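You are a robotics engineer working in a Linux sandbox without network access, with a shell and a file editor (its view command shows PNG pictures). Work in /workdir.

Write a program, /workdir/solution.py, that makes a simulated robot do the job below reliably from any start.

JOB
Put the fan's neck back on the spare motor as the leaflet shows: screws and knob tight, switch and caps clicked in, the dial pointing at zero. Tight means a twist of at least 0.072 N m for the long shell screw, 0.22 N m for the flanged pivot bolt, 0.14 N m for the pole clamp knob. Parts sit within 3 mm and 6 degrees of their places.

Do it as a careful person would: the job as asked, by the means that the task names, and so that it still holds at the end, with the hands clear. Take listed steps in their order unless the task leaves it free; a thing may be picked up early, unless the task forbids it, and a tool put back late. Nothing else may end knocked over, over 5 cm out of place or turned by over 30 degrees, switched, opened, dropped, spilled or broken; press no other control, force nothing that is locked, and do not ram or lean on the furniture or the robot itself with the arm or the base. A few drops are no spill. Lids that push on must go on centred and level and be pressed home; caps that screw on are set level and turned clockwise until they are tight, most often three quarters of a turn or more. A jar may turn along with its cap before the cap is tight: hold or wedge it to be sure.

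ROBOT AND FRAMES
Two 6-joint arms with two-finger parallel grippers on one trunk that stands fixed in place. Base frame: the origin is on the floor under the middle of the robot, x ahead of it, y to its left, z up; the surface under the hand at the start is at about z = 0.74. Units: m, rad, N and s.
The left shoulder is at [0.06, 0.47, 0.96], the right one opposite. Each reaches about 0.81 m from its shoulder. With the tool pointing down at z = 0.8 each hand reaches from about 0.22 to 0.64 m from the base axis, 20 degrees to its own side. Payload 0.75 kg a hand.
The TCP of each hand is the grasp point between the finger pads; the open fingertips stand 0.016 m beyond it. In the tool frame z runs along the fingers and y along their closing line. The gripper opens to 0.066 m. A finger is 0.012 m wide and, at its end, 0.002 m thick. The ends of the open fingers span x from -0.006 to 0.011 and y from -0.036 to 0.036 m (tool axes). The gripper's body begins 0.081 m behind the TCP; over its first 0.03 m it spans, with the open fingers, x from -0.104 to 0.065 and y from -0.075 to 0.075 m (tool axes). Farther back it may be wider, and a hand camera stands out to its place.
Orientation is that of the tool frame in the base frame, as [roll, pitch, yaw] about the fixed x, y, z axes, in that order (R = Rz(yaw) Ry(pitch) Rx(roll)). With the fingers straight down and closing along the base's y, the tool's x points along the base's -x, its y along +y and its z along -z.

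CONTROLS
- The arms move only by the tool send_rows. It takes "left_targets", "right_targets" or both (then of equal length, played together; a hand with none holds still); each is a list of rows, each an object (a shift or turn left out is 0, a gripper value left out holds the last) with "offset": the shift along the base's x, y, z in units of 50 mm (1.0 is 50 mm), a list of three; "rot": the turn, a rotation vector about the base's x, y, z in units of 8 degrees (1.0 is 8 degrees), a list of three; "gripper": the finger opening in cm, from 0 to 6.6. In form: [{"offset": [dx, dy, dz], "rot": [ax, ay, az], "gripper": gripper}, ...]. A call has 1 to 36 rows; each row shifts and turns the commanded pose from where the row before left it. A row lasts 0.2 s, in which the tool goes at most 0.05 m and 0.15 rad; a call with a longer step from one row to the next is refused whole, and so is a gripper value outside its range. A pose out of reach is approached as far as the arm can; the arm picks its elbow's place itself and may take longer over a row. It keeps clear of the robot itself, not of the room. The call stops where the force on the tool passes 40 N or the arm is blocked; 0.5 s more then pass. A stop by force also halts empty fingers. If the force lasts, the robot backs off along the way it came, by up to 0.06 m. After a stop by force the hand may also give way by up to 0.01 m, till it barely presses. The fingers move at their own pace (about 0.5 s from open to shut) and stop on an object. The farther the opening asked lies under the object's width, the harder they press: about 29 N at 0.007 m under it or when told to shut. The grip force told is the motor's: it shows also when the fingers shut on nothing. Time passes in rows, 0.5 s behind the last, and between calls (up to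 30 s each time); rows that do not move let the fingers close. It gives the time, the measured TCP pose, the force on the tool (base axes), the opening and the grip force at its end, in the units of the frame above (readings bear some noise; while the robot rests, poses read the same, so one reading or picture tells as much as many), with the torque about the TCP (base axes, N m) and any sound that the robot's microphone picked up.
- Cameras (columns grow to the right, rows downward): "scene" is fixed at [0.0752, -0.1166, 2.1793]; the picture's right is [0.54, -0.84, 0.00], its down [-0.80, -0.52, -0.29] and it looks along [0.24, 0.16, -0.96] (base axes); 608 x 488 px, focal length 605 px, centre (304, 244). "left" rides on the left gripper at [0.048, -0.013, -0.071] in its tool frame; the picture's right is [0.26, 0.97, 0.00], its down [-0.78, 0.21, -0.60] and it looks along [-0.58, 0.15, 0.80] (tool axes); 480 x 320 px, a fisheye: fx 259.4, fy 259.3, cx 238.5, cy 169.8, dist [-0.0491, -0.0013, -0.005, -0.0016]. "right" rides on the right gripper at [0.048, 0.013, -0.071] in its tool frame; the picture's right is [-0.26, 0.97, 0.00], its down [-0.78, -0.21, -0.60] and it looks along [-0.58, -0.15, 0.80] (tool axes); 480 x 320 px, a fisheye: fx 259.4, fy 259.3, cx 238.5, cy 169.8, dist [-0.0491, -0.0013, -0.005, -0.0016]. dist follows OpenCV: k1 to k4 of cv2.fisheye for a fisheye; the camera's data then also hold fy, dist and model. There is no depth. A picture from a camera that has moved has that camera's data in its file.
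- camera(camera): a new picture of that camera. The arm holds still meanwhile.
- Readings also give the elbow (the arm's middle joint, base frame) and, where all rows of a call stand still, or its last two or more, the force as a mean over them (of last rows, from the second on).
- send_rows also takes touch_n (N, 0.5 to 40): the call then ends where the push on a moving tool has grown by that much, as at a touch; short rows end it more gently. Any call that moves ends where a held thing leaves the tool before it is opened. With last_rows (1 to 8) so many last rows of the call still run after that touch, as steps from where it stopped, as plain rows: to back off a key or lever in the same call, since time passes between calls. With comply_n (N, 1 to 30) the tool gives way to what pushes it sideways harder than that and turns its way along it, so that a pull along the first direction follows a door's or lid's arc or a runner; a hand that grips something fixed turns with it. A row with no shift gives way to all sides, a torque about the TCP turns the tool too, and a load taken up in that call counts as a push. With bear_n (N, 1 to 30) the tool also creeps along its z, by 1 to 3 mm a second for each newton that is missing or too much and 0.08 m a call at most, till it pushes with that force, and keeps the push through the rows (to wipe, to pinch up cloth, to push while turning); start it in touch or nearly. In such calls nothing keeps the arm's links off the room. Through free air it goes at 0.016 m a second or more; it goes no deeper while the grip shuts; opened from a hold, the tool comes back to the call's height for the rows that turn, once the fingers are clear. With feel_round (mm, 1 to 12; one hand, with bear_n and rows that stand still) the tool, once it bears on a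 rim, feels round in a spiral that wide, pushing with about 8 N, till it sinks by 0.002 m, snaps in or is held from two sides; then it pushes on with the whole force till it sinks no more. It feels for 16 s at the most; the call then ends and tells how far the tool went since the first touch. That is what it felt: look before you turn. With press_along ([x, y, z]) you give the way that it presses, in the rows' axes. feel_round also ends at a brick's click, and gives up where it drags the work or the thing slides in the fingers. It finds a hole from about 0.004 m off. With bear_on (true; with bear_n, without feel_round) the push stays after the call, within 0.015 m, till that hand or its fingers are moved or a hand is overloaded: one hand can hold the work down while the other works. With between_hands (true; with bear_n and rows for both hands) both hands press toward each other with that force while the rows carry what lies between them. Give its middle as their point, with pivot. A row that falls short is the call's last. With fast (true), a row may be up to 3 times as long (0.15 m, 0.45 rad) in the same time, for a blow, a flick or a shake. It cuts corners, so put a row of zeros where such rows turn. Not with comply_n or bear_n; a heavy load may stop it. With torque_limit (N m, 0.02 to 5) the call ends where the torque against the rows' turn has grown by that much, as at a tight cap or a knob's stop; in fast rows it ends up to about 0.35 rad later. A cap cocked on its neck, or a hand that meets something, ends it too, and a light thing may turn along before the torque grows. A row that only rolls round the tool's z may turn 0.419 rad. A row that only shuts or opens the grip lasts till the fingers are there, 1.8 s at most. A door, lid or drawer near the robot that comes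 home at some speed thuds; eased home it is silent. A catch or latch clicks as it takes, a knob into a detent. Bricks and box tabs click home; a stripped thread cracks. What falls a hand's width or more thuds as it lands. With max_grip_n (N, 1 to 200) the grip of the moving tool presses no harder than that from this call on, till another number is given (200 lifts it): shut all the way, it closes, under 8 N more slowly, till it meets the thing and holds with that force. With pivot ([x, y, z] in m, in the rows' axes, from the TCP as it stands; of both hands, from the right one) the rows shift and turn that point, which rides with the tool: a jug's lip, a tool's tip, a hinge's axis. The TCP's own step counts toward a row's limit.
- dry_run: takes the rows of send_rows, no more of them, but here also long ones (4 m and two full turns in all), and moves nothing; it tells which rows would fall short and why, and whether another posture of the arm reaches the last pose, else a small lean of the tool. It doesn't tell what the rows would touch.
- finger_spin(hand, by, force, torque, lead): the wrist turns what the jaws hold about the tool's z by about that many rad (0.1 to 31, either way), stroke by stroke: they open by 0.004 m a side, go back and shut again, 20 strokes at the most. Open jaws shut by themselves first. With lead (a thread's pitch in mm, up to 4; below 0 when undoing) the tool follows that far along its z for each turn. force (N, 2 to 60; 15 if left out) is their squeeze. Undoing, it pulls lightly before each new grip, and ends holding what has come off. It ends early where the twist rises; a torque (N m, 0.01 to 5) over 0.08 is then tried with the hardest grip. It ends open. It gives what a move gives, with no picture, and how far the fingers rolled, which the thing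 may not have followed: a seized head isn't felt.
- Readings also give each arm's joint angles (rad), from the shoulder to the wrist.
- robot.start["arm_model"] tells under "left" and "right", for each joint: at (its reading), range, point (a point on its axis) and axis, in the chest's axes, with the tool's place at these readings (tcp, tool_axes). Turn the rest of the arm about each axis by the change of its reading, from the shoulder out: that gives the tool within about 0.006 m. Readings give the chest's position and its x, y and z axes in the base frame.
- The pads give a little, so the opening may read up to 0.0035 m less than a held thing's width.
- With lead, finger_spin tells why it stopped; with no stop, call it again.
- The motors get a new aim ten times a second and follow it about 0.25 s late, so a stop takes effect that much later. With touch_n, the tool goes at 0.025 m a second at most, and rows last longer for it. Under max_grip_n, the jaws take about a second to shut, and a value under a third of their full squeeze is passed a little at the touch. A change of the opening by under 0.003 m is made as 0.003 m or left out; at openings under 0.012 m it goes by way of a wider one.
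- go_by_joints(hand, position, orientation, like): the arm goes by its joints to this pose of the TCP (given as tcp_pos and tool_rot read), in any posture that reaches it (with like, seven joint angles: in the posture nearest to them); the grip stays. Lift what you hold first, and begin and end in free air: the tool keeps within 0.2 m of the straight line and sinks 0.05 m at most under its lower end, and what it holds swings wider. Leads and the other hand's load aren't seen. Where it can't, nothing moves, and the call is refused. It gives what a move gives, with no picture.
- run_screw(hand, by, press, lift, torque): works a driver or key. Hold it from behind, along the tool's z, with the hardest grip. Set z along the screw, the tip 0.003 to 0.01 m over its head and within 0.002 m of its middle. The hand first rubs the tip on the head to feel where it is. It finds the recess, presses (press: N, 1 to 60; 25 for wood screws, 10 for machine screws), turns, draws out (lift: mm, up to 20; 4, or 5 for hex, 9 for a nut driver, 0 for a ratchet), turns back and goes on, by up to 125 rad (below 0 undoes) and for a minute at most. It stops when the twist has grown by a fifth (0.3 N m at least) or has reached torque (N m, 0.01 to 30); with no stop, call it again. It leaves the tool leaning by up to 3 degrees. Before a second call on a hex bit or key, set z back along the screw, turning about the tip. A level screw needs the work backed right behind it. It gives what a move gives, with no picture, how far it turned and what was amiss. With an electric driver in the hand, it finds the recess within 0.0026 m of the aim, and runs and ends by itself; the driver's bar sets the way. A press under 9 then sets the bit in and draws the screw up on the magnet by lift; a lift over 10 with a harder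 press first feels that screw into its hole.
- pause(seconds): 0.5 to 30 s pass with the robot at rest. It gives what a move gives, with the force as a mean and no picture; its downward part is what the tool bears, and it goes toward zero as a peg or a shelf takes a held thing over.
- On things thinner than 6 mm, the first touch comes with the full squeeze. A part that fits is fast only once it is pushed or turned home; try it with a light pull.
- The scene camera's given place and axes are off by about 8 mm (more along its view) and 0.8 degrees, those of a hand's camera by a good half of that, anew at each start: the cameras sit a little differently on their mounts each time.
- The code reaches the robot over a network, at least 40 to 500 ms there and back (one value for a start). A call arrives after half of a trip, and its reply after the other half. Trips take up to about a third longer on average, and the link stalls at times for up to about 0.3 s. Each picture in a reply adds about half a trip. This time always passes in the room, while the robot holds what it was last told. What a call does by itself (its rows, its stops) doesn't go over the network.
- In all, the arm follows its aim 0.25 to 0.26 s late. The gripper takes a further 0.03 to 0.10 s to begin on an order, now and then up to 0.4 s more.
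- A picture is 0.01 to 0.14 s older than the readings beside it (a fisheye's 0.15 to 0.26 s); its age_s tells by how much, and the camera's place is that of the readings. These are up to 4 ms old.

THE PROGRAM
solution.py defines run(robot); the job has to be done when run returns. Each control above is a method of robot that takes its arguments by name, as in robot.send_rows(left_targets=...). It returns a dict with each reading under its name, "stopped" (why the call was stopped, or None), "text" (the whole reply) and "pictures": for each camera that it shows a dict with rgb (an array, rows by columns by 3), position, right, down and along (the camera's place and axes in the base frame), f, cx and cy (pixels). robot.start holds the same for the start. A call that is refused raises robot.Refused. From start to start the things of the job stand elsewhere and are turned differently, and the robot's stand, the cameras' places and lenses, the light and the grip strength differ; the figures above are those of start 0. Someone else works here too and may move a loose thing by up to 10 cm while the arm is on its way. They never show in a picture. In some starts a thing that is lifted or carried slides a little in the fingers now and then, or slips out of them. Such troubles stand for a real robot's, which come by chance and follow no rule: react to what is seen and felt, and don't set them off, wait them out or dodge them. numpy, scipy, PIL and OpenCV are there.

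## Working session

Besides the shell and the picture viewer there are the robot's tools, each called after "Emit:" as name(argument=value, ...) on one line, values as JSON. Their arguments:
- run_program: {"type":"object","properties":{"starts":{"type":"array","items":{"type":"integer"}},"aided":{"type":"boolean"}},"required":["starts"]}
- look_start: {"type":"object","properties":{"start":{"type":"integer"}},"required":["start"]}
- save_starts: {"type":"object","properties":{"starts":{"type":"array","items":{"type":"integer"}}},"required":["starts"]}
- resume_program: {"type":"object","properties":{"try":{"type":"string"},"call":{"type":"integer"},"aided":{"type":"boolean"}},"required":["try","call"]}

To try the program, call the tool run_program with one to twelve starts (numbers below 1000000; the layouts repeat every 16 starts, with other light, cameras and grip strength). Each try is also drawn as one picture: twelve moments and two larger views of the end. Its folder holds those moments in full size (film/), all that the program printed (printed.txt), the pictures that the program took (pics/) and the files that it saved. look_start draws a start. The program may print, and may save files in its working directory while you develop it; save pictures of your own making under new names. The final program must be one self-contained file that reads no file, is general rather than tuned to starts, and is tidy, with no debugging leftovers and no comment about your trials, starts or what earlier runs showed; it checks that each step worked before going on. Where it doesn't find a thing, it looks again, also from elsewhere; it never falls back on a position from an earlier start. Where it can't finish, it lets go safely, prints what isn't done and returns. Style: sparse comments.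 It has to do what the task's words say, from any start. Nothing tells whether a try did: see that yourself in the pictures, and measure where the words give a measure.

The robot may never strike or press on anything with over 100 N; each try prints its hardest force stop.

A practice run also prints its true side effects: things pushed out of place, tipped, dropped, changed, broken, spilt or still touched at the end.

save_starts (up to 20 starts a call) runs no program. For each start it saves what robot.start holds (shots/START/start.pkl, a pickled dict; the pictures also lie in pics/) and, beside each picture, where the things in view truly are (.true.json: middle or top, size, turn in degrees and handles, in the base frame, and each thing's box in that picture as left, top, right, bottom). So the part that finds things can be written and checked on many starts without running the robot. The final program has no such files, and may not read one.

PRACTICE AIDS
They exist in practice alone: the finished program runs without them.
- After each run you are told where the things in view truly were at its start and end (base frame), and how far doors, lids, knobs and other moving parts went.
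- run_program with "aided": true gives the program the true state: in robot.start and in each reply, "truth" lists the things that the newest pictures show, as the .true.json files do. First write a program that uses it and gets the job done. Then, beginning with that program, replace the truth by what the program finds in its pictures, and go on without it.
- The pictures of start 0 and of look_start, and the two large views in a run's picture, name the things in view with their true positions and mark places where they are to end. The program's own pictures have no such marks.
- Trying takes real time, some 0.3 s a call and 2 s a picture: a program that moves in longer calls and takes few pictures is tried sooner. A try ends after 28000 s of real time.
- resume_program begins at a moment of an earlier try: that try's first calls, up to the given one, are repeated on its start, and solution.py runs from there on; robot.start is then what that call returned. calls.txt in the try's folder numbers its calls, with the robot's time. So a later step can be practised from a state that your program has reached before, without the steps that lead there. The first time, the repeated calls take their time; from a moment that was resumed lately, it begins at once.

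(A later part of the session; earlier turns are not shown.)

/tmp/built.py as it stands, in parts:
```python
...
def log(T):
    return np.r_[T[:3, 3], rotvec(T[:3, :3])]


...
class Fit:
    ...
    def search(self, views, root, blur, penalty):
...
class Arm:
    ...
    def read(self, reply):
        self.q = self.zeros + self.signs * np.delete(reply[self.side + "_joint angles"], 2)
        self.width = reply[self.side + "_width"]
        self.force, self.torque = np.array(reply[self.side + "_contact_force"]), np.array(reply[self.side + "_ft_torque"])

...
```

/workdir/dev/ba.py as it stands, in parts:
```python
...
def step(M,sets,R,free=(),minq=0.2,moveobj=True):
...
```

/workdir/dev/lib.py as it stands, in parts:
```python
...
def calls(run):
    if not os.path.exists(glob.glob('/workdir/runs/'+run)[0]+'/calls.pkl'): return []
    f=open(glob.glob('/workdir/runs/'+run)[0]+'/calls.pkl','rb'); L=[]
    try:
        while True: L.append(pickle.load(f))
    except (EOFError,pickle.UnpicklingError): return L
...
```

```bash
cd /workdir; cat src/h_search.py
```

```text
# ---------------------------------------------------------------- looking for things

HIGH_VIEWS = ((0.33, 0.20, -10, 15), (0.42, 0.36, -80, 10), (0.50, 0.22, -150, 25), (0.33, 0.06, 40, 10))
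# The switch takes the dial one way round only, but its four sides look alike. Its zero is taken to be on the side that it lies on,
# or if it stands, on the side that needs the least turn. Its x axis points away from that side.
AS_FOUND = np.outer([0, -1, 3, 0], [1, 0, 0, 0])


def pointing(T, pictures):
    """The dial's pose, turned so that its x axis lies along the white stripe."""
    turns = spun(2, np.arange(0, 360, 3) * DEG)
    spokes = (T @ turns @ np.array([[r * MM, 0, 23 * MM, 1] for r in (6, 8, 10, 12, 14)]).T).transpose(0, 2, 1)[..., :3]
    brightness = np.zeros(len(turns))
    for picture in pictures:
        uv = picture.project(apply(inv(picture.T), spokes)).astype("f4")
        blue = cv2.remap(picture.rgb, uv, None, cv2.INTER_LINEAR)[..., 2].astype(float)
        brightness += np.median(blue - np.maximum(np.roll(blue, 7, 0), np.roll(blue, -7, 0)), 1)
    return T @ turns[brightness.argmax()]


def template(shape, rest):
    """Points in a resting shape, and points of free air beside it; thin limbs get more than their share."""
    step = np.clip(shape.radius / 20, 1.2 * MM, 2.5 * MM)
    corners = apply(rest, list(itertools.product(*zip(shape.low, shape.high))))
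    plan = lattice(corners.min(0) - 9 * MM, corners.max(0) + 9 * MM, step) * [1, 1, 0]
    points = plan[:, :, None] + np.arange(step / 2, corners[:, 2].max(), step)[:, None] * EZ
    solid = shape.distance(apply(inv(rest), points)) < 0
    aside = ndimage.distance_transform_edt(~solid.any(2))[..., None] * step
    beside = (aside > 3.5 * MM) & (ndimage.distance_transform_edt(~solid) * step < 7.5 * MM)
    bulk = ndimage.gaussian_filter(solid * 1.0, 4 * MM / step)
    order = np.random.default_rng(0).exponential(size=solid.shape) * np.where(solid, bulk, 1)
    return [points[where][order[where].argsort()[:int(4000 * shape.radius)]] for where in (solid, beside)]


@functools.cache
def templates(part):
    rests = [pose(apply(rest, part.shape.middle) * [-1, -1, 0]) @ rest for rest in part.rests]
    return [(rest, template(part.shape, rest)) for rest in rests]


class Volume:
    """Voxels over the table, with the share to which pictures show something there, its redness and its brightness."""

    STEP, LEVELS = 2.5 * MM, 30

    def __init__(self, ground, pictures, wood, things):
        self.ground, self.views = ground, []
        for picture in pictures:
            depth = picture.depth_map(wood, things)
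            _, bare, far = picture.pixels(ground[::4, ::4].reshape(-1, 3), depth)
            if len(far) > 30:
                self.views.append((picture, depth, picture.tints(bare)))
        rough = self.sample(ground[::2, ::2, None] + np.array([3, 10, 20])[:, None] * MM * EZ)[..., 0].max(-1)
        rough = cv2.resize(rough, None, fx=2, fy=2)[:ground.shape[0], :ground.shape[1]]
        near = ndimage.distance_transform_edt(rough < 0.2) * self.STEP + (ground[..., 2] > TABLE + 47 * MM)
        self.places = np.c_[np.argwhere(near < 10 * MM), ((ground[near < 10 * MM, 2] - TABLE) / self.STEP).round().astype(int)]
        feet = ground[near < 16 * MM] * [1, 1, 0] + TABLE * EZ
        self.voxels = np.zeros((*ground.shape[:2], self.LEVELS, 3), "f4")
        self.voxels[near < 16 * MM] = self.sample(feet[:, None] + (np.arange(self.LEVELS)[:, None] + 0.5) * self.STEP * EZ, 0.4)

    def sample(self, points, unseen=0.0):
        flat = points.reshape(-1, 3)
        sums, weights = np.zeros((len(flat), 3), "f4"), np.full(len(flat), 0.03, "f4")
        sums[:, 0] = weights * (1 - unseen) ** 2
        for picture, depth, tints in self.views:
            ids, pixels, far = picture.pixels(flat, depth)
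            values, weight = tints[pixels], np.minimum(0.22 / far, 1) ** 3
            values[:, 0] = (1 - values[:, 0]) ** 2
            sums[ids] += values * weight[:, None]
            weights[ids] += weight
        sums /= weights[:, None]
        sums[:, 0] = 1 - np.sqrt(sums[:, 0])
        return sums.reshape(points.shape)

    def merits(self, part, points):
        """For each place, how well a template laid there agrees with what shows."""
        strides = np.array([self.voxels.shape[1] * self.LEVELS, self.LEVELS, 1])
        voxels, places = self.voxels.reshape(-1, 3), (self.places @ strides)[:, None]
        inner, outer = (np.floor(p / self.STEP + [0.5, 0.5, 0]).astype(int) @ strides for p in points)
        first = voxels.take(places + inner[:16], 0, mode="clip").mean(1)
        merits = 1 / (1 + (((first[:, 1:] - part.colour) / [0.3, 1.5]) ** 2).sum(1) ** 2)
        likely = merits * first[:, 0] > 0.15
        inside, outside = (voxels.take(3 * (places[likely] + offsets), mode="clip").mean(1) for offsets in (inner, outer))
        merits[likely] *= inside - outside
        return merits * likely

    def guesses(self, part, count):
        """The likeliest poses of a part in each way that it can rest, each with its template."""
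        for rest, points in templates(part) if len(self.places) else ():
            fold = part.fold if abs(rest[2, 2]) > 0.99 else 1
            yaws = np.arange(0, 360 / fold, 15 if part.shape.radius < 0.05 else 6)
            merits = np.array([self.merits(part, [apply(turn(EZ, yaw), p) for p in points]) for yaw in yaws])
            least = max(0.1, 0.35 * merits.max())
            for _ in range(count):
                i, j = np.unravel_index(merits.argmax(), merits.shape)
                near = np.linalg.norm(self.places[:, :2] - self.places[j, :2], axis=1) * self.STEP < max(part.shape.radius, 22 * MM)
                for yaw in yaws[i] + np.array([0, 180, 90, -90] if fold == 1 else [0]):
                    i, j = np.unravel_index((merits * near * (np.abs(wrap(yaws - yaw)) < 40)[:, None]).argmax(), merits.shape)
                    if merits[i, j] > least and near[j]:
                        yield pose(self.ground[tuple(self.places[j, :2])]) @ turn(EZ, yaws[i]) @ rest, [apply(inv(rest), p) for p in points]
                merits[:, near] = 0

    def showing(self, point, count=4):
        """The pictures that show a point from nearest."""
        found = [p for p, depth, _ in self.views if len(p.pixels(point[None], depth)[0])]
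        return sorted(found, key=lambda p: norm(p.T[:3, 3] - point))[:count]


class Search(Hands):
    def register(self, arm, pictures):
        """Finds the cradle in an arm's first pictures and calibrates the arm on it; tells whether they agree."""
        if self.bench.T is None:
            guesses = [pose(p) for p in lattice((0.43, -0.02), (0.56, 0.41), 0.06).reshape(-1, 3)]
        else:
            guesses = [self.bench.T @ shift(x, y) for x, y in ((0, 0), (30, 0), (-30, 0), (0, 30), (0, -30))]
        for yaw in (0, -12, 12, -24, 24):
            fits = [(arm.compare(p, self.bench.shape, T @ turn(EZ, yaw), [], **WIDE_SEARCH), p) for p in pictures for T in guesses]
            fit, best = max(fits, key=lambda found: (found[0].score - 0.2) * found[0].count ** 0.5)
            note("register", fit.score, fit.count, np.array(sorted([f.score * 100 for f, _ in fits if f.count > 100])[::-1]))
            if fit.score > 0.3 and fit.count > 150:
                break
        else:
            return False
        first = self.bench.T is None
        if first:
            self.bench.T = pose([*fit.T[:2, 3], TABLE]) @ turn(EZ, heading(fit.T[:3, 0]))
        agreed = arm.learn(best, self.bench.T, fit) + sum(self.sight_bench(p) for p in pictures if p is not best)
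        for _ in range(3 * first):
            self.bench.T = arm.recentre() @ self.bench.T
        self.driver.T = self.bench.T @ DRIVER_HOLE
        return agreed >= 3

    def volume(self, pictures, low, high):
        return Volume(self.floor(lattice(low, high, Volume.STEP)), pictures, (self.wood, self.bench.T), self.things())

    def find_leaflet(self, pictures):
        """Slides the leaflet's foot about till it covers no wood and has wood before and beside it."""
        rough, self.leaflet.T = self.leaflet.T, None
        low = rough[:2, 3] - (0.2, 0.32)
        volume = self.volume(pictures, low, low + (0.36, 0.5))
        covered = volume.sample(volume.ground, 0.5)[..., 0]
        guesses = np.array([rough @ shift(x, y) @ turn(EZ, a) for x in range(-10, 150, 6) for y in range(-50, 70, 10) for a in range(-16, 17, 2)])
        merits = 0
        for sign, x, y in ((1, -90, -202), (-1, -103, -218)):
            points = np.vstack([line((x, y, 0), (x, 100, 0), 8), line((x, y, 0), (0, y, 0), 8)])[:, :3]
            cells = ((guesses[:, :2, :3] @ points.T + guesses[:, :2, 3:] - low[:, None]) / Volume.STEP).transpose(1, 0, 2)
            merits = merits + sign * ndimage.map_coordinates(covered, cells, order=0, cval=0.5).mean(1)
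        note("leaflet", merits.max())
        self.leaflet.T, self.leaflet.sure = guesses[merits.argmax()] if merits.max() > 0.3 else rough, True

    def identify(self, parts, volume):
        """Gives each of the parts the pose that the pictures bear out best, if any."""
        found = []
        for part in parts:
            guesses = list(volume.guesses(part, 3 + 24 // len(parts) if part.shape.radius < 0.05 else 3))
            if part is self.parts["knob"]:
                guesses += [(self.bench.T @ KNOB_HOLE @ turn(EZ, a), template(part.shape, np.eye(4))) for a in (0, 22)]
            for T, (inner, outer) in guesses:
                views = volume.showing(apply(T, part.shape.middle) + 8 * MM * EZ)
                if part is self.parts["dial"]:
                    T = pointing(T, views)
                fit = Fit(part.shape, T, part.doubt(T, (2.5, 2.5, 0.7), (0.7, 0.7, 10)), views, self.things(), (2, 1))
                if fit.count > 90 and fit.score > 0.17:
                    filled = volume.sample(apply(fit.T, np.vstack([inner, outer])), 0.4)[:, 0]
                    merit = filled[:len(inner)].mean() - filled[len(inner):].mean()
                    found.append(((fit.score - 0.12) * fit.count ** 0.3 + 2 * merit, part, fit, views))
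        note("found", found)
        for worth, part, fit, views in sorted(found, key=lambda f: -f[0]):
            if part.T is None and worth > 1.25 and not self.clashes(part, fit.T):
                leaning = Fit(part.shape, fit.T, part.doubt(fit.T, (1.5, 1.5, 2.5), (12, 12, 5)), views, self.things(), (2, 1, 1))
                part.T, part.sure = part.facing(leaning.T if leaning.score > 1.2 * fit.score else fit.T, AS_FOUND), worth > 2.1

    def locate(self, pictures, low, high):
        """Looks in a patch of the table for all parts that have no pose: the big ones first, the faint steel ones last."""
        for wanted in ((WHITE,), (BLACK, GREY, RED, BROWN, ORANGE), (STEEL,)):
            parts, before = [], None
            while parts != before:
                before, parts = parts, [p for p in self.parts.values() if p.T is None and p.colour in wanted]
                if parts and parts != before:
                    self.identify(parts, self.volume(pictures, low, high))

    def find_screws(self, pictures, least):
        """Looks for the screws in their rack."""
        for key, hole in SCREW_HOLES.items():
            part, T = self.parts[key], self.bench.T @ hole
            if part.T is None:
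                nearest = sorted(pictures, key=lambda p: -len(p.visible(part.shape, T, self.things())))[:4]
                fit = Fit(part.shape, T, part.doubt(T, 0.7, 0.5), nearest, self.things(), (2, 1))
                note("rack", fit.score, fit.count)
                if fit.score >= least:
                    part.T, part.sure = T, fit.score > 0.25

    def clashes(self, part, T):
        """Whether a part at that pose would share its place with another."""
        def covers(a, A, b, B):
            gap = apply(inv(A) @ B, b.middle) - a.middle
            return norm(gap) < 12 * MM or (np.abs(gap) < 0.4 * (a.high - a.low)).all()

        others = [(p.shape, p.T) for p in self.parts.values() if p.T is not None and p.shape.radius < 0.05]
        return any(covers(part.shape, T, *other) or covers(*other, part.shape, T) for other in others)

    def floor(self, points):
        """The points, moved up or down onto the table or the fixture that stands there."""
        local = apply(inv(self.bench.T), points.reshape(-1, 3)) * [1, 1, 0]
        origin = local.mean(0) + 8 * EZ
        rays = unit(local - origin)
        depth = np.minimum(self.bench.shape.hit(origin, rays), -8 / rays[:, 2])
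        return apply(self.bench.T, origin + rays * depth[:, None]).reshape(points.shape)

    def viewpoints(self, low, high, count=220):
        """Pairs of an arm and joint values from which its camera can safely look down on a patch."""
        found = []
        for arm in self.free_arms():
            draws = self.random.uniform([*low - 0.06, TABLE + 0.08, -np.pi, -0.5, -0.45], [*high + 0.03, TABLE + 0.25, np.pi, 0.8, 0.45], (3000, 6))
            tools = spun(2, draws[:, 3]) @ spun(1, draws[:, 4]) @ spun(0, draws[:, 5]) @ DOWN
            tools[:, :3, 3] = draws[:, :3]
            q = arm.joints(tools)
            q = q[arm.allows(q) & (arm.stretch(q) < REACH - 15 * MM) & (np.abs(q[:, 5]) < 2.6) & (np.abs(q[:, 3]) < 1)][:2 * count]
            if len(q):
                found += [(arm, v) for v in q[self.clearance(arm, q, WIDEST, self.things(), enough=30 * MM) > 29 * MM][:count]]
        return found

    def coverage(self, arm, q, cells, sharp):
        """How well a picture from there would show each of the cells: fully from the distance `sharp` or nearer."""
        picture = copy.copy(arm.lens)
        picture.q, picture.width, picture.blockers = q, WIDEST, []
        arm.place(picture)
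        X, rays = apply(inv(picture.T), cells), cells - picture.T[:3, 3]
        distance = np.linalg.norm(X, axis=1)
        worth = np.minimum((sharp / distance) ** 2, 1) * -rays[:, 2] / distance * picture.inside(picture.project(X), 20) * (distance < 0.42)
        ids = np.flatnonzero(worth)
        for aside in (-6 * MM, 6 * MM):
            worth[ids] *= ~picture.hidden(X[ids] + aside * EX, self.things(self.leaflet))
        return worth

    def tour(self, cells, need, count, sharp):
        """Takes pictures that between them show the cells in need, and lessens the need by what they show."""
        pool = self.viewpoints(cells[need > 0, :2].min(0), cells[need > 0, :2].max(0))
        worths = np.array([self.coverage(arm, q, cells, sharp) for arm, q in pool])
        eyes = np.array([arm.eye(q)[:3, 3] for arm, q in pool])
        chosen, fresh, pictures = [], np.ones(len(pool)), []
        for _ in range(min(count, len(pool))):
            best = int(((worths @ need + 1e-6) * fresh).argmax())
            chosen.append(pool[best])
            need *= 1 - 0.7 * worths[best]
            fresh = np.minimum(fresh, np.linalg.norm(eyes - eyes[best], axis=1) / 0.1)
        while chosen:
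            chosen.sort(key=lambda view: (view[0] is not self.busy, np.abs(view[1] - view[0].q) @ [3, 3, 3, 1, 1, 1]))
            arm, q = chosen.pop(0)
            with contextlib.suppress(Trouble):
                self.go(arm, arm.true(q), WIDEST)
            pictures.append(self.look(arm))
        for picture in pictures:
            picture.arm.place(picture)
        return pictures

    def patch(self, middle, size):
        """The corners of a square about a point, cut to the part of the table where things can lie, and cells on it."""
        corners = apply(self.bench.T, np.array([[TOP[0][0], -620, 0], [230, 540, 0]]) * MM)[:, :2]
        middle = np.clip(middle[:2], *corners)
        low, high = np.clip([middle - size, middle + size], *corners)
        cells = self.floor(lattice(low, high, 0.01 + 0.01 * min(size, 0.6))).reshape(-1, 3)
        return low, high, cells[cells[:, 2] < TABLE + 47 * MM] + 8 * MM * EZ

    def seek(self, wanted, middle, size, count, pictures=()):
        """Looks over a patch till the wanted parts are found, then more closely at whatever else shows there."""
        low, high, cells = self.patch(middle, size)
        need = np.exp(-(np.linalg.norm(cells - middle, axis=1) / size) ** 2)
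        pictures = [*pictures, *self.tour(cells, need, count, 0.25)]
        if not self.leaflet.sure:
            self.find_leaflet(pictures)
        for again in (True, True, False):
            for picture in pictures:
                picture.arm.place(picture)
            self.find_screws(pictures, 0 if again else 0.2)
            self.locate(pictures, low, high)
            doubtful = [part for part in wanted if part.T is None or not part.sure]
            if not again or not doubtful:
                break
            if all(part.T is not None for part in doubtful):
                spots = np.array([apply(part.T, part.shape.middle) + 5 * MM * EZ for part in doubtful])
                pictures += self.tour(spots, np.ones(len(spots)), 1 + len(spots), 0.14)
                for part in doubtful:
                    part.T = None
                self.find_screws(pictures, 0.2)
                self.locate(pictures, low, high)
                if all(part.T is not None for part in doubtful):
                    break
            unexplained = self.volume(pictures, low, high).voxels[..., 0].max(2)
            index = ((cells[:, :2] - low) / Volume.STEP).T
            need += ndimage.map_coordinates(ndimage.maximum_filter(unexplained, 5), index, order=0) > 0.45
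            pictures += self.tour(cells, need, 2 + count // 3, 0.18)
        return all(part.T is not None for part in wanted)

    def regain(self, part):
        """Finds a part that has been moved or dropped, and checks on its loose neighbours."""
        middle = apply(self.bench.T if part.T is None else part.T, part.shape.middle)
        for size, count in ((0.14, 3), (0.3, 6), (1.2, 14)):
            low, high, _ = self.patch(middle, size)
            before = {p: p.T for p in self.parts.values()
                      if p is part or p.T is not None and not p.fitted and np.all((p.T[:2, 3] > low + 0.03) & (p.T[:2, 3] < high - 0.03))}
            for p in before:
                p.T = None
            found = self.seek([part], middle, size, count)
            for p, T in before.items():
                p.T = T if p.T is None else p.facing(p.T, AS_FOUND if T is None else T)
            if found:
                return
        raise Trouble(f"the {part.name} can't be found")

    def survey(self):
        """Calibrates both arms on the cradle and finds all parts."""
        for arm in self.arms:
            arm.jump(self.parked(arm))
        pictures = self.calibrate(self.arms[0], 1) + self.calibrate(self.arms[1], -1)
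        self.leaflet.T = self.bench.T @ shift(140, 340)
        self.seek(list(self.parts.values()), apply(self.bench.T, [-0.08, -0.15, 0]), 0.75, 14, pictures)
        for part in self.parts.values():
            if part.T is None:
                with contextlib.suppress(Trouble):
                    self.regain(part)

    def calibrate(self, arm, side):
        known = self.bench.T
        for aside in (0, -0.05, 0.05):
            pictures = []
            for x, y, yaw, lean in HIGH_VIEWS:
                self.go(arm, pose([x, side * (y + aside), TABLE + 0.28]) @ turn(EZ, side * yaw + 400 * aside) @ turn(EY, lean) @ DOWN, WIDEST)
                pictures.append(arm.picture())
                arm.sight_fingers(pictures[-1])
            for picture in pictures:
                arm.place(picture)
            if self.register(arm, pictures):
                return pictures
            arm.forget()
            self.bench.T = known
        raise Trouble("the cradle with the motor can't be found")
```

```bash
cd /workdir; ls runs/040_start172 | head -30; ls runs/040_start172/ov | tr '\n' ' ' | cut -c1-1500; cat dev/lib.py | head -120
```

```text
calls.pkl
calls.txt
film
film.png
log.txt
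ov
pics
printed.txt
solution.py
state_bolt.pkl
state_bush.pkl
state_capacitor.pkl
state_drive_bolt.pkl
state_end.pkl
state_lower.pkl
state_ring.pkl
state_screw1.pkl
state_screw2.pkl
state_sleeve.pkl
state_switch.pkl
state_terminal.pkl
state_turn_bolt.pkl
state_turn_screw1.pkl
state_upper.pkl
state_washer.pkl
0084_refine_tilt_ring.jpg 0090_grasp_tilt_ring.jpg 0093_grasp_tilt_ring.jpg 0109_refine_tilt_ring.jpg 0112_refine_lower_shell.jpg 0122_grasp_lower_shell.jpg 0125_grasp_lower_shell.jpg 0140_refine_lower_shell.jpg 0144_refine_switch.jpg 0152_grasp_switch.jpg 0162_refine_switch.jpg 0165_refine_switch.jpg 0174_grasp_switch.jpg 0177_grasp_switch.jpg 0177_refine_lower_shell.jpg 0197_refine_terminal_block.jpg 0205_grasp_terminal_block.jpg 0208_grasp_terminal_block.jpg 0208_refine_lower_shell.jpg 0228_refine_terminal_block.jpg 0233_refine_capacitor.jpg 0250_grasp_capacitor.jpg 0262_refine_capacitor.jpg 0267_refine_capacitor.jpg 0273_grasp_capacitor.jpg 0276_grasp_capacitor.jpg 0276_refine_lower_shell.jpg 0291_refine_capacitor.jpg 0294_refine_pole_sleeve.jpg 0305_grasp_pole_sleeve.jpg 0328_refine_pole_sleeve.jpg 0342_grasp_pole_sleeve.jpg 0345_grasp_pole_sleeve.jpg 0360_refine_pole_sleeve.jpg 0364_refine_pole_sleeve.jpg 0372_grasp_pole_sleeve.jpg 0375_grasp_pole_sleeve.jpg 0375_refine_lower_shell.jpg 0390_refine_pole_sleeve.jpg 0396_refine_pole_sleeve.jpg 0399_refine_pole_sleeve.jpg 0409_grasp_pole_sleeve.jpg 0412_grasp_pole_sleeve.jpg 0412_refine_lower_shell.jpg 0427_refine_pole_sleeve.jpg 0430_refine_upper_shell.jpg 0438_grasp_upper_shell.jpg 0445_refine_upper_shell.jpg 0448_refine_left_shell_screw.jpg 0462_grasp_left_shell_screw.jpg 0468_grasp_left_shell_screw.jpg 0468_refine_upper_shell.jpg 0487_grasp_left_shell_screw.jpg 0487_refine_upper_shell.jpg 0503_grasp_left_shell_screw.jpg
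import glob,re,sys,time,pickle,json,os
sys.path.insert(0,'/workdir/dev')
def source(): return re.sub(r'~(?=-?\d)','',''.join(open(f).read() for f in sorted(glob.glob('/workdir/src/[a-y]_*.py'))))
open('/tmp/built.py','w').write(source()); exec(compile(source(),'/tmp/built.py','exec'))
def note(*a): pass
from tl import ld,tagged,grid,lab,show
np.set_printoptions(linewidth=220,suppress=True,precision=2)
class Stub:
    class Refused(Exception): pass
    def __init__(s,start): s.start=start; s.next=None
    def camera(s,camera): return {'pictures':{camera:s.next}}
def replay(arm,d):
    arm.robot.next=d; arm.width=d['read'][arm.side+'_width']; return arm.picture()
def overlay(p,items,k=2,crop=None,size=None,others=()):
    uv=[p.trace(p.visible(sh,T,[it for j,it in enumerate(items) if j!=i]+list(others),1.5 if k>4 else 3),T)[0] for i,(sh,T) in enumerate(items)]
    uv=np.vstack(uv) if uv else np.zeros((0,2))
    H,W=p.rgb.shape[:2]; c=np.array([(W-1)/2,(H-1)/2]) if crop is None else np.array(crop); size=size or (int(W*k),int(H*k))
    M=np.array([[-k,0,size[0]/2+k*c[0]],[0,-k,size[1]/2+k*c[1]]],float)
    im=cv2.warpAffine(p.rgb[:,:,::-1].copy(),M,size,flags=cv2.INTER_CUBIC)
    for q in uv@M[:,:2].T+M[:,2]: cv2.circle(im,tuple(np.round(q*8).astype(int)),6,(255,255,0),-1,cv2.LINE_AA,3)
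    return im
exec(open('/workdir/dev/aid.py').read())
def shot(s):
    d=pickle.load(open(f'/workdir/shots/{s}/start.pkl','rb')); T={}
    for k in ('scene','left','right'):
        for t in json.load(open(f'/workdir/shots/{s}/pics/000_{k}.true.json'))['things']: T[t['name']]=t
    return d,list(T.values())
def calls(run):
    if not os.path.exists(glob.glob('/workdir/runs/'+run)[0]+'/calls.pkl'): return []
    f=open(glob.glob('/workdir/runs/'+run)[0]+'/calls.pkl','rb'); L=[]
    try:
        while True: L.append(pickle.load(f))
    except (EOFError,pickle.UnpicklingError): return L
def world(run,key='end'):
    """Job with the calibration of a snapshot, and all pictures of the run by call number."""
    d=glob.glob('/workdir/runs/'+run)[0]; S=pickle.load(open(f'{d}/state_{key}.pkl','rb')); job=Job(Stub(S['start'])); job.bench.T=S['bench']
    for k,v in S['parts'].items(): job.parts[k].T,job.parts[k].sure,job.parts[k].fitted=(*v,False)[:3]
    job.leaflet.T=S.get('leaflet'); job.driver.T=S.get('driver',job.bench.T@DRIVER_HOLE); job.truth=S.get('truth')
    for a,x in zip(job.arms,S['arms']): a.__dict__.update(x)
    P={}
    for n,name,k,r in calls(run):
        if name=='camera' and k['camera']!='scene':
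            a=job.arms[k['camera']=='right']; a.read(last); a.robot.next=r['pictures'][a.side]; P[n]=a.picture(); P[n].truth=r.get('truth')
        elif 'clock' in r: last=r
    return job,P
def zoom(p,X,k,size=(700,700),items=(),others=()): return overlay(p,list(items),k,p.project(apply(inv(p.T),np.array(X))),size,others)
def rec(s):
    job,P=world(f'02[12]_start{s}'); job.truth=pickle.load(open(glob.glob(f'/workdir/runs/02[12]_start{s}')[0]+'/state_end.pkl','rb'))['truth']; return job,list(P.values())
def cases(run,what=None):
    """Yields (job in the recorded state, case, latest picture of the arm)."""
    L=calls(run); job=Job(Stub(L[0][3])); pics={}
    for n,name,k,r in L:
        if name=='camera': pics[n]=(k['camera'],r['pictures'][k['camera']],last,r.get('truth'))
        elif 'clock' in r: last=r
    def pic(n):
        side,d,last,tr=pics[n]; a=job.arms[side=='right']; a.read(last); a.robot.next=d; p=a.picture(); p.truth=tr; p.n=n
        if a.held is not None: p.blockers.append((a.held.shape,inv(a.eye(None))@a.grasp))
        return p
    job.pic,job.pics=pic,pics; job.s=int(run.split('start')[1])
    for c in pickle.load(open(f'/workdir/cases/{run}.pkl','rb')):
        if what and c['what'] not in what: continue
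        job.bench.T,job.driver.T,job.leaflet.T=c['bench'],c['driver'],c['leaflet']
        for k,v in c['parts'].items(): job.parts[k].T,job.parts[k].sure,job.parts[k].fitted=v
        for a,x,h in zip(job.arms,c['arms'],c['held']): a.__dict__.update(x); a.held=dict(job.parts,driver=job.driver)[h[0]] if h else None
        if c['side']: job.busy=job.arms[c['side']=='right']
        c['key']=(c['held'][c['side']=='right'] or [None])[0]
        yield job,c
def truth_err(job,c,key,T):
    part=job.parts[key]; x,y={2:(0,.1),7:(0,.1),8:(0,.1),3:(-.05,.15),6:(-.05,.15),9:(-.05,.15),4:(0,.2),10:(0,-.05),11:(0,.15),12:(0,.05),13:(0,-.1),15:(-.05,.05)}.get(job.s%16,(0,0))
    m=apply(pose([.51+x,.13+y,TABLE])@inv(job.bench.T)@T,part.shape.middle); ts=[t for t in c['truth'] if NAMES.get(t['name'],'screw' if 'shell screw' in t['name'] else '')==key.rstrip('12')]
    t=min(ts,key=lambda t:norm(m-t['centre'])); return (m-t['centre'])*1e3,t
```

```bash
cd /workdir; ls runs/040_start172/pics | sed -n 1,200p | tr '\n' ' ' | cut -c1-300; cat > dev/y1.py <<'EOF'
from lib import *
L=calls('040_start172'); ims=[]
for n,name,k,r in L:
    if name=='camera' and 438<=n<=470: ims.append((n,r['pictures'][k['camera']]['rgb'][::-1,::-1,::-1].copy()))
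print([n for n,_ in ims])
for n,im in ims: cv2.putText(im,str(n),(5,20),0,.7,(0,255,255),2)
ims=[im for _,im in ims][:6]
while len(ims)<6: ims.append(ims[0]*0)
cv2.imwrite('/workdir/v/y1.png',np.vstack([np.hstack(ims[:3]),np.hstack(ims[3:])]))
EOF
cd dev; python y1.py
```

```text
000_left.json 000_left.png 000_right.json 000_right.png 000_scene.json 000_scene.png 006_left.json 006_left.png 009_left.json 009_left.png 013_left.json 013_left.png 017_left.json 017_left.png 023_right.json 023_right.png 027_right.json 027_right.png 030_right.json 030_right.png 035_right.json 035_r
[438, 445, 448, 462, 466, 468]
```

View /workdir/v/y1.png

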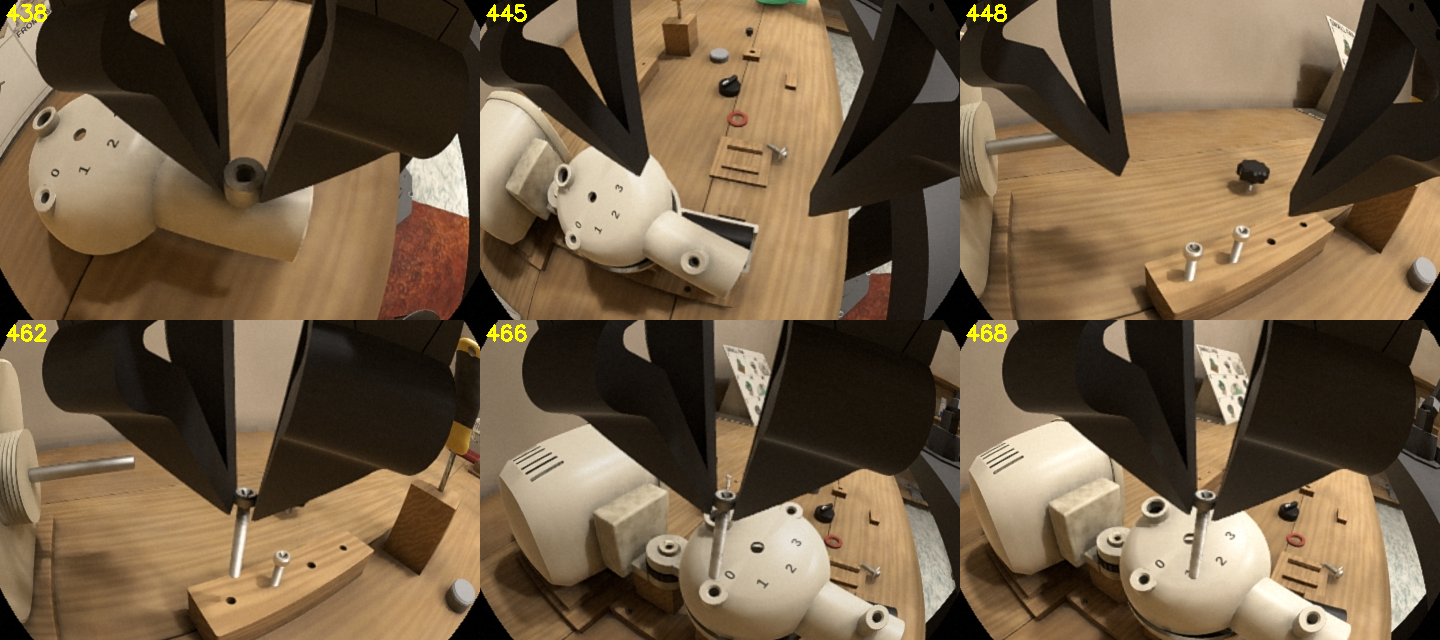

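```bash
cd /workdir; cat > dev/g11.py <<'EOF'
import sys,glob,re
n=0
for run in sys.argv[1:]:
    for f in sorted(glob.glob(f'/workdir/runs/{run}_start*/log.txt')):
        L=open(f).read().splitlines(); step=''; n+=1
        for i,l in enumerate(L):
            m=re.search(r'STEP (\S+)',l)
            if m: step=m[1]
            if 'left the tool' in l and not step.startswith(('turn','drive')):
                nxt=[x for x in L[i+1:i+12] if re.search('refine|RESULT|TROUBLE|route',x) and 'was stopped' not in x][:2]
                prev=[x for x in L[max(i-3,0):i]][-1]
                print(f.split('/')[-2],step,l.split()[0],re.search(r'row \d+',l)[0],'| prev',' '.join(prev.split()[2:4]),'|',' ; '.join(' '.join(x.split()[:1]+x.split()[2:3])+' '+(re.search(r'score \S+',x) or [''])[0]+' '+(re.search(r'tilt \S+',x) or [''])[0] for x in nxt))
print(n)
EOF
python dev/g11.py 032 034 035 037 038 039 040
```

```text
Traceback (most recent call last):
  File "/workdir/dev/g11.py", line 12, in <module>
    print(f.split('/')[-2],step,l.split()[0],re.search(r'row \d+',l)[0],'| prev',' '.join(prev.split()[2:4]),'|',' ; '.join(' '.join(x.split()[:1]+x.split()[2:3])+' '+(re.search(r'score \S+',x) or [''])[0]+' '+(re.search(r'tilt \S+',x) or [''])[0] for x in nxt))
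                                             ~~~~~~~~~~~~~~~~~~~~~~~^^^
TypeError: 'NoneType' object is not subscriptable
```

```bash
cd /workdir; cat src/c_vision.py
```

```text
# ---------------------------------------------------------------- pictures

GAMMA = 2.2
BINS = 8
DRAWS = np.random.default_rng(0).standard_normal((1500, 6))
DRAWS[0] = 0
WIDE_SEARCH = dict(blurs=(8, 4, 2, 1), reaches=(5, 3, 2, 1.5))


def frame_of(data):
    U, _, V = np.linalg.svd(np.array([data["right"], data["down"], data["along"]]).T)
    return pose(data["position"], U @ V)


class Picture:
    """A fisheye picture. T is the camera's pose; blockers are shapes that ride with it."""

    def __init__(self, data):
        self.rgb = np.ascontiguousarray(data["rgb"])
        self.f, self.c, self.k = np.array([data["f"], data["fy"]]), np.array([data["cx"], data["cy"]]), data["dist"]
        self.T = frame_of(data)
        self.light = cv2.GaussianBlur(cv2.LUT(self.rgb, (np.arange(256, dtype="f4") / 255) ** GAMMA), (0, 0), 0.6)
        self.size = np.array(self.rgb.shape[1::-1])
        self.blockers, self.maps = [], {}

    def stretch(self, theta):
        u, k = np.minimum(theta, 1.35) ** 2, self.k
        return 1 + u * (k[0] + u * (k[1] + u * (k[2] + u * k[3])))

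    def project(self, X):
        r = np.hypot(X[..., 0], X[..., 1]) + 1e-12
        theta = np.arctan2(r, X[..., 2])
        return X[..., :2] * (theta * self.stretch(theta) / r)[..., None] * self.f + self.c

    def rays(self, uv):
        m = (np.asarray(uv, float) - self.c) / self.f
        theta = r = np.linalg.norm(m, axis=-1, keepdims=True) + 1e-12
        for _ in range(10):
            theta = r / self.stretch(theta)
        return np.concatenate([m / r * np.sin(theta), np.cos(theta)], -1)

    def inside(self, uv, margin=3):
        return ((uv > margin) & (uv < self.size - 1 - margin)).all(-1) & (((uv - self.c) ** 2).sum(-1) < self.f[0] ** 2)

    def flow(self, X):
        """How the pixels of points move with a twist given in the camera's frame."""
        G = np.stack([self.project(X + e * 1e-6) - self.project(X - e * 1e-6) for e in np.eye(3)], -1) / 2e-6
        return np.concatenate([G, np.cross(X[:, None], G)], -1)

    def edge_map(self, blur):
        """Edge strength, 0 to 255, for each direction of the gradient."""
        if 0 not in self.maps:
            image = cv2.GaussianBlur(self.rgb.astype("f4"), (0, 0), 0.7)
            gx, gy = cv2.Scharr(image, -1, 1, 0, scale=1 / 32), cv2.Scharr(image, -1, 0, 1, scale=1 / 32)
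            ones = np.ones((1, 3), "f4")
            power, phase = cv2.cartToPolar(cv2.transform(gx * gx - gy * gy, ones), cv2.transform(2 * gx * gy, ones))
            strength = power / (power + 20 + 0.7 * cv2.blur(power, (7, 7)))
            turns = np.arange(BINS, dtype="f4") * np.float32(2 * np.pi / BINS)
            self.maps[0] = np.array([(255 * strength * np.maximum(0, np.cos(phase - a)) ** 2).astype("u1") for a in turns])
        if blur not in self.maps:
            disc = cv2.getStructuringElement(cv2.MORPH_ELLIPSE, (2 * blur + 1,) * 2)
            self.maps[blur] = np.array([cv2.GaussianBlur(cv2.dilate(m, disc), (0, 0), 0.8 * blur) for m in self.maps[0]])
        return self.maps[blur]

    def support(self, uv, normals, blur):
        """Edge strength under pixels (..., n, 2) whose edges have the given normals (n, 2)."""
        bins = np.round(np.arctan2(normals[..., 1], normals[..., 0]) * BINS / np.pi).astype(np.int32) % BINS
        u, v = (np.clip(uv[..., i] + 0.5, 0, self.size[i] - 1).astype(np.int32) for i in (0, 1))
        return self.edge_map(blur).take((bins * self.size[1] + v) * self.size[0] + u)

    def match(self, uv, normals, reach):
        """The offset of the likeliest edge along each normal, and how clear it is."""
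        offsets = np.arange(-reach - 1, reach + 1.01, 0.5)
        along = normals[:, None, ::-1] * [1, -1]
        line_ = uv[:, None] + offsets[:, None] * normals[:, None]
        a, b, c = (cv2.remap(self.light, (line_ + s * along).astype("f4"), None, cv2.INTER_CUBIC, borderMode=cv2.BORDER_REPLICATE)
                   for s in (-1, 0, 1))
        mean = (a + b + c) / 3
        change = mean[:, 2:] - mean[:, :-2]
        across, aside = np.linalg.norm(change, axis=-1), np.linalg.norm(c - a, axis=-1)[:, 2:-2] / 2
        shown = np.linalg.norm(change * (np.maximum(mean[:, 1:-1], 0) + 0.003) ** (1 / GAMMA - 1), axis=-1)[:, 1:-1] * 255 / GAMMA
        before, here, after = across[:, :-2], across[:, 1:-1], across[:, 2:]
        merit = ((here > before) & (here >= after) & (here > 2 * aside) & (shown > 3)) * np.sqrt(shown)
        best = np.arange(len(uv)), (merit * np.exp(-0.85 * (offsets[2:-2] / reach) ** 2)).argmax(1)
        bend = np.minimum(before[best] - 2 * here[best] + after[best], -1e-7)
        clear = (merit[best] > 0) * shown[best] / (shown[best] + 10)
        return np.where(clear > 0, offsets[2:-2][best[1]] + 0.25 * (before[best] - after[best]) / bend, 0), clear

    def hidden(self, X, others):
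        """Which points (camera frame) lie behind one of the others, given as (shape, pose in the room)."""
        depth, rays, out = np.linalg.norm(X, axis=1), unit(X), np.zeros(len(X), bool)
        for shape, C in self.blockers + [(s, inv(self.T) @ T) for s, T in others]:
            middle = apply(C, shape.middle)
            nearest = np.clip(rays @ middle, 0, depth)[:, None] * rays
            ids = np.flatnonzero(~out & (((nearest - middle) ** 2).sum(1) < shape.radius ** 2))
            if len(ids):
                out[ids] = shape.hit(inv(C)[:3, 3], rays[ids] @ C[:3, :3]) < depth[ids] - 0.5 * MM
        return out

    def depth_map(self, backdrop, others):
        """How far each pixel sees, or zero where it doesn't end on the backdrop."""
        u, v = np.meshgrid(*(np.arange(1.5, n, 4) for n in self.size))
        rays = self.rays(np.stack([u.ravel(), v.ravel()], 1))
        seen = [(s, inv(self.T) @ T) for s, T in [backdrop, *others]] + self.blockers
        depths = np.array([shape.hit(inv(C)[:3, 3], rays @ C[:3, :3]) for shape, C in seen], "f4")
        depth = np.where(depths[0] < depths.min(0) + 2 * MM, depths[0], 0).reshape(u.shape)
        depth = cv2.erode(depth, cv2.getStructuringElement(cv2.MORPH_CROSS, (3, 3)))
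        return cv2.resize(depth, tuple(self.size.tolist()), interpolation=cv2.INTER_NEAREST)

    def pixels(self, points, depth):
        """Which points of the room show, their pixels as indices, and how far off they are."""
        X = apply(inv(self.T).astype("f4"), points.astype("f4"))
        far = np.sqrt((X * X).sum(1))
        ids = np.flatnonzero((far < 0.5) & (X[:, 2] > 0.5 * far))
        uv = self.project(X[ids])
        u, v = np.clip(uv + 0.5, 0, self.size - 1).astype(int).T
        shown = self.inside(uv) & (depth[v, u] > far[ids] - 6 * MM)
        return ids[shown], (v[shown], u[shown]), far[ids[shown]]

    def tints(self, bare):
        """For each pixel how unlike wood it is, how red and how bright, given pixels that mostly show the bare table."""
        r, g, b = cv2.split(cv2.GaussianBlur(GAMMA * np.log(self.rgb.astype("f4") + 4), (0, 0), 0.7))
        warm, blue, bright = (v - np.median(v[bare]) for v in (r - g, b - g, g))
        grey, red = blue - 0.6 * warm, warm + 0.6 * blue
        return np.dstack([np.clip(np.maximum((grey - 0.08) / 0.4, (red - 0.07) / 0.2), 0, 1), red, bright])

    def visible(self, shape, T, others, apart=2.0):
        """Edge samples of a shape at pose T that this picture can show, some pixels apart."""
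        C = inv(self.T) @ T
        eye = inv(C)[:3, 3]
        edges = shape.edges(eye)
        X = apply(C, edges[:, :3])
        uv = self.project(X)
        length = np.linalg.norm(self.project(X + edges[:, 3:] @ C[:3, :3].T * MM) - uv, axis=1)
        ids = np.flatnonzero((np.diff(np.floor(np.cumsum(np.r_[0, np.minimum(length / apart, 1)]))) > 0) & self.inside(uv))
        ids = ids[~self.hidden(X[ids], others)]
        if len(ids):
            ids = ids[shape.hit(eye, unit(edges[ids, :3] - eye)) > np.linalg.norm(X[ids], axis=1) - 0.1 * MM]
        return edges[ids]

    def trace(self, edges, T):
        """Pixels and normals of edge samples, and the pixels' flow with a twist in the shape's own frame."""
        C = inv(self.T) @ T
        X = apply(C, edges[:, :3])
        uv = self.project(X)
        tangents = unit(self.project(X + edges[:, 3:] @ C[:3, :3].T * 1e-5) - uv)
        return uv, tangents[:, ::-1] * [1, -1], self.flow(X) @ adjoint(C)


class Fit:
    """Lays a shape on the edges in pictures, starting from pose T with covariance cov in the shape's frame."""

    def __init__(self, shape, T, cov, pictures, others, blurs=(1,), reaches=(3, 2, 1.5)):
        self.T, self.information, self.score, self.count = T, np.zeros((6, 6)), 0.0, 0
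        values, vectors = np.linalg.eigh(cov)
        root = vectors * np.sqrt(np.maximum(values, 0))
        views = self.views(shape, pictures, others)
        for stage, blur in enumerate(blurs if views else ()):
            self.search(views, root * 0.45 ** stage, blur, 0.004 * (stage == 0))
        if views and max(np.abs(p.trace(e[:1], T)[0] - p.trace(e[:1], self.T)[0]).max() for p, e in views) > 3:
            views = self.views(shape, pictures, others)
        for reach in reaches if views else ():
            self.descend(views, reach, T, cov)

    def views(self, shape, pictures, others):
        found = [(p, p.visible(shape, self.T, others)) for p in pictures]
        return [(p, edges) for p, edges in found if len(edges) > 5]

    def search(self, views, root, blur, penalty):
        twists = (DRAWS @ root.T).astype("f4")
        every = 1 + sum(len(edges) for _, edges in views) // 300
        total, count = 0, 0
        for picture, edges in views:
            uv, normals, flow = picture.trace(edges[::every], self.T)
            tried = (twists @ flow.reshape(-1, 6).T.astype("f4")).reshape(len(twists), -1, 2) + uv.astype("f4")
            total, count = total + picture.support(tried, normals, blur).sum(1), count + len(uv)
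        self.T = self.T @ exp(twists[np.argmax(total / (255 * count) - penalty * (DRAWS ** 2).sum(1))].astype(float))

    def descend(self, views, reach, start, cov):
        rows = []
        for picture, edges in views:
            uv, normals, flow = picture.trace(edges, self.T)
            rows.append(np.c_[np.einsum("ni,nij->nj", normals, flow), np.stack(picture.match(uv, normals, reach), 1)])
        rows = np.vstack(rows)
        J, offset, clear = rows[:, :6], rows[:, 6], rows[:, 7]
        back, step = log(inv(self.T) @ start), np.zeros(6)
        for _ in range(4):
            weight = clear / (1 + ((offset - J @ step) / (0.3 * reach)) ** 2)
            self.information = J.T @ (J * weight[:, None])
            step = back + np.linalg.solve(np.eye(6) + cov @ self.information, cov @ J.T @ (weight * (offset - J @ back)))
        self.T, self.count = self.T @ exp(step), len(rows)
        self.score = float(np.mean(clear * (np.abs(offset - J @ step) < 0.8)))
```

```bash
cd /workdir; sed -i "s/re.search(r'row \\\\d+',l)\[0\]/(re.search(r'row \\\\d+',l) or [''])[0]/" dev/g11.py; python dev/g11.py 032 034 035 037 038 039 040 | cut -c1-200
```

```text
034_start78 bolt 1303  | prev refine pivot | 1317 route  tilt 12 ; 1320 refine score 0.44 tilt 71/71
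034_start78 bolt 1418 row 5 | prev TROUBLE the | 1424 refine score 0.69 tilt 0/0 ; 1424 refine score 0.68 tilt 12/0
035_start102 bolt 795 row 4 | prev Fz4; s | 821 route  tilt 34 ; 824 refine score 0.30 tilt 71/72
035_start109 lower 132 row 4 | prev grasp lower | 148 route  tilt 1 ; 153 refine score 0.57 tilt 0/0
035_start97 lower 153 row 4 | prev grasp lower | 167 route  tilt 1 ; 170 refine score 0.56 tilt 0/0
035_start98 lower 123 row 3 | prev grasp lower | 137 route  tilt 0 ; 140 refine score 0.52 tilt 0/0
037_start112 screw2 s  | prev settled -0.0,0.2,2.5 | 808 refine score 0.48 tilt 0/0 ; 808 refine score 0.53 tilt 2/0
037_start113 bush 1370 row 5 | prev Fz5; s | 1376 refine score 0.23 tilt 1/90 ; 1376 refine score 0.24 tilt 3/90
037_start122 lower 161 row 4 | prev grasp lower | 175 route  tilt 0 ; 178 refine score 0.62 tilt 1/0
037_start122 lower 184 row 5 | prev Fz4; s | 202 route  tilt 0 ; 207 refine score 0.60 tilt 1/0
038_start128 ring s  | prev settled 0.1,-0.4,4.1 | 135 refine score 0.52 tilt ring ; 135 refine score 0.60 tilt ring
038_start129 bolt 932 row 22 | prev grasp pivot | 957 route  tilt 4 ; 962 refine score 0.36 tilt 71/71
038_start140 lower 161 row 1 | prev Fz5; s | s Fz8; score 0.09 tilt 90/90 ; 179 TROUBLE  
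040_start161 ring 143 row 11 | prev grasp tilt | 160 route  tilt ring ; 165 refine score 0.35 tilt ring
040_start161 lower 207 row 3 | prev Fz2; s | 221 route  tilt 1 ; 224 refine score 0.59 tilt 0/0
040_start163 sleeve 531 row 5 | prev Fz4; s | 548 route  tilt 0 ; 553 refine score 0.57 tilt 90/65
040_start163 upper 597 row 10 | prev grasp upper | 611 route  tilt 0 ; 614 refine score 0.59 tilt 0/0
040_start172 sleeve 306 row 3 | prev grasp pole | 322 route  tilt 49 ; 328 refine score 0.57 tilt 90/137
040_start172 upper 439 row 17 | prev grasp upper | 445 refine score 0.23 tilt 1/18 ; 445 refine score 0.25 tilt 13/18
040_start173 bolt 1097 row 5 | prev TROUBLE the | 1103 refine score 0.46 tilt 0/0 ; 1103 refine score 0.54 tilt 2/0
76
```

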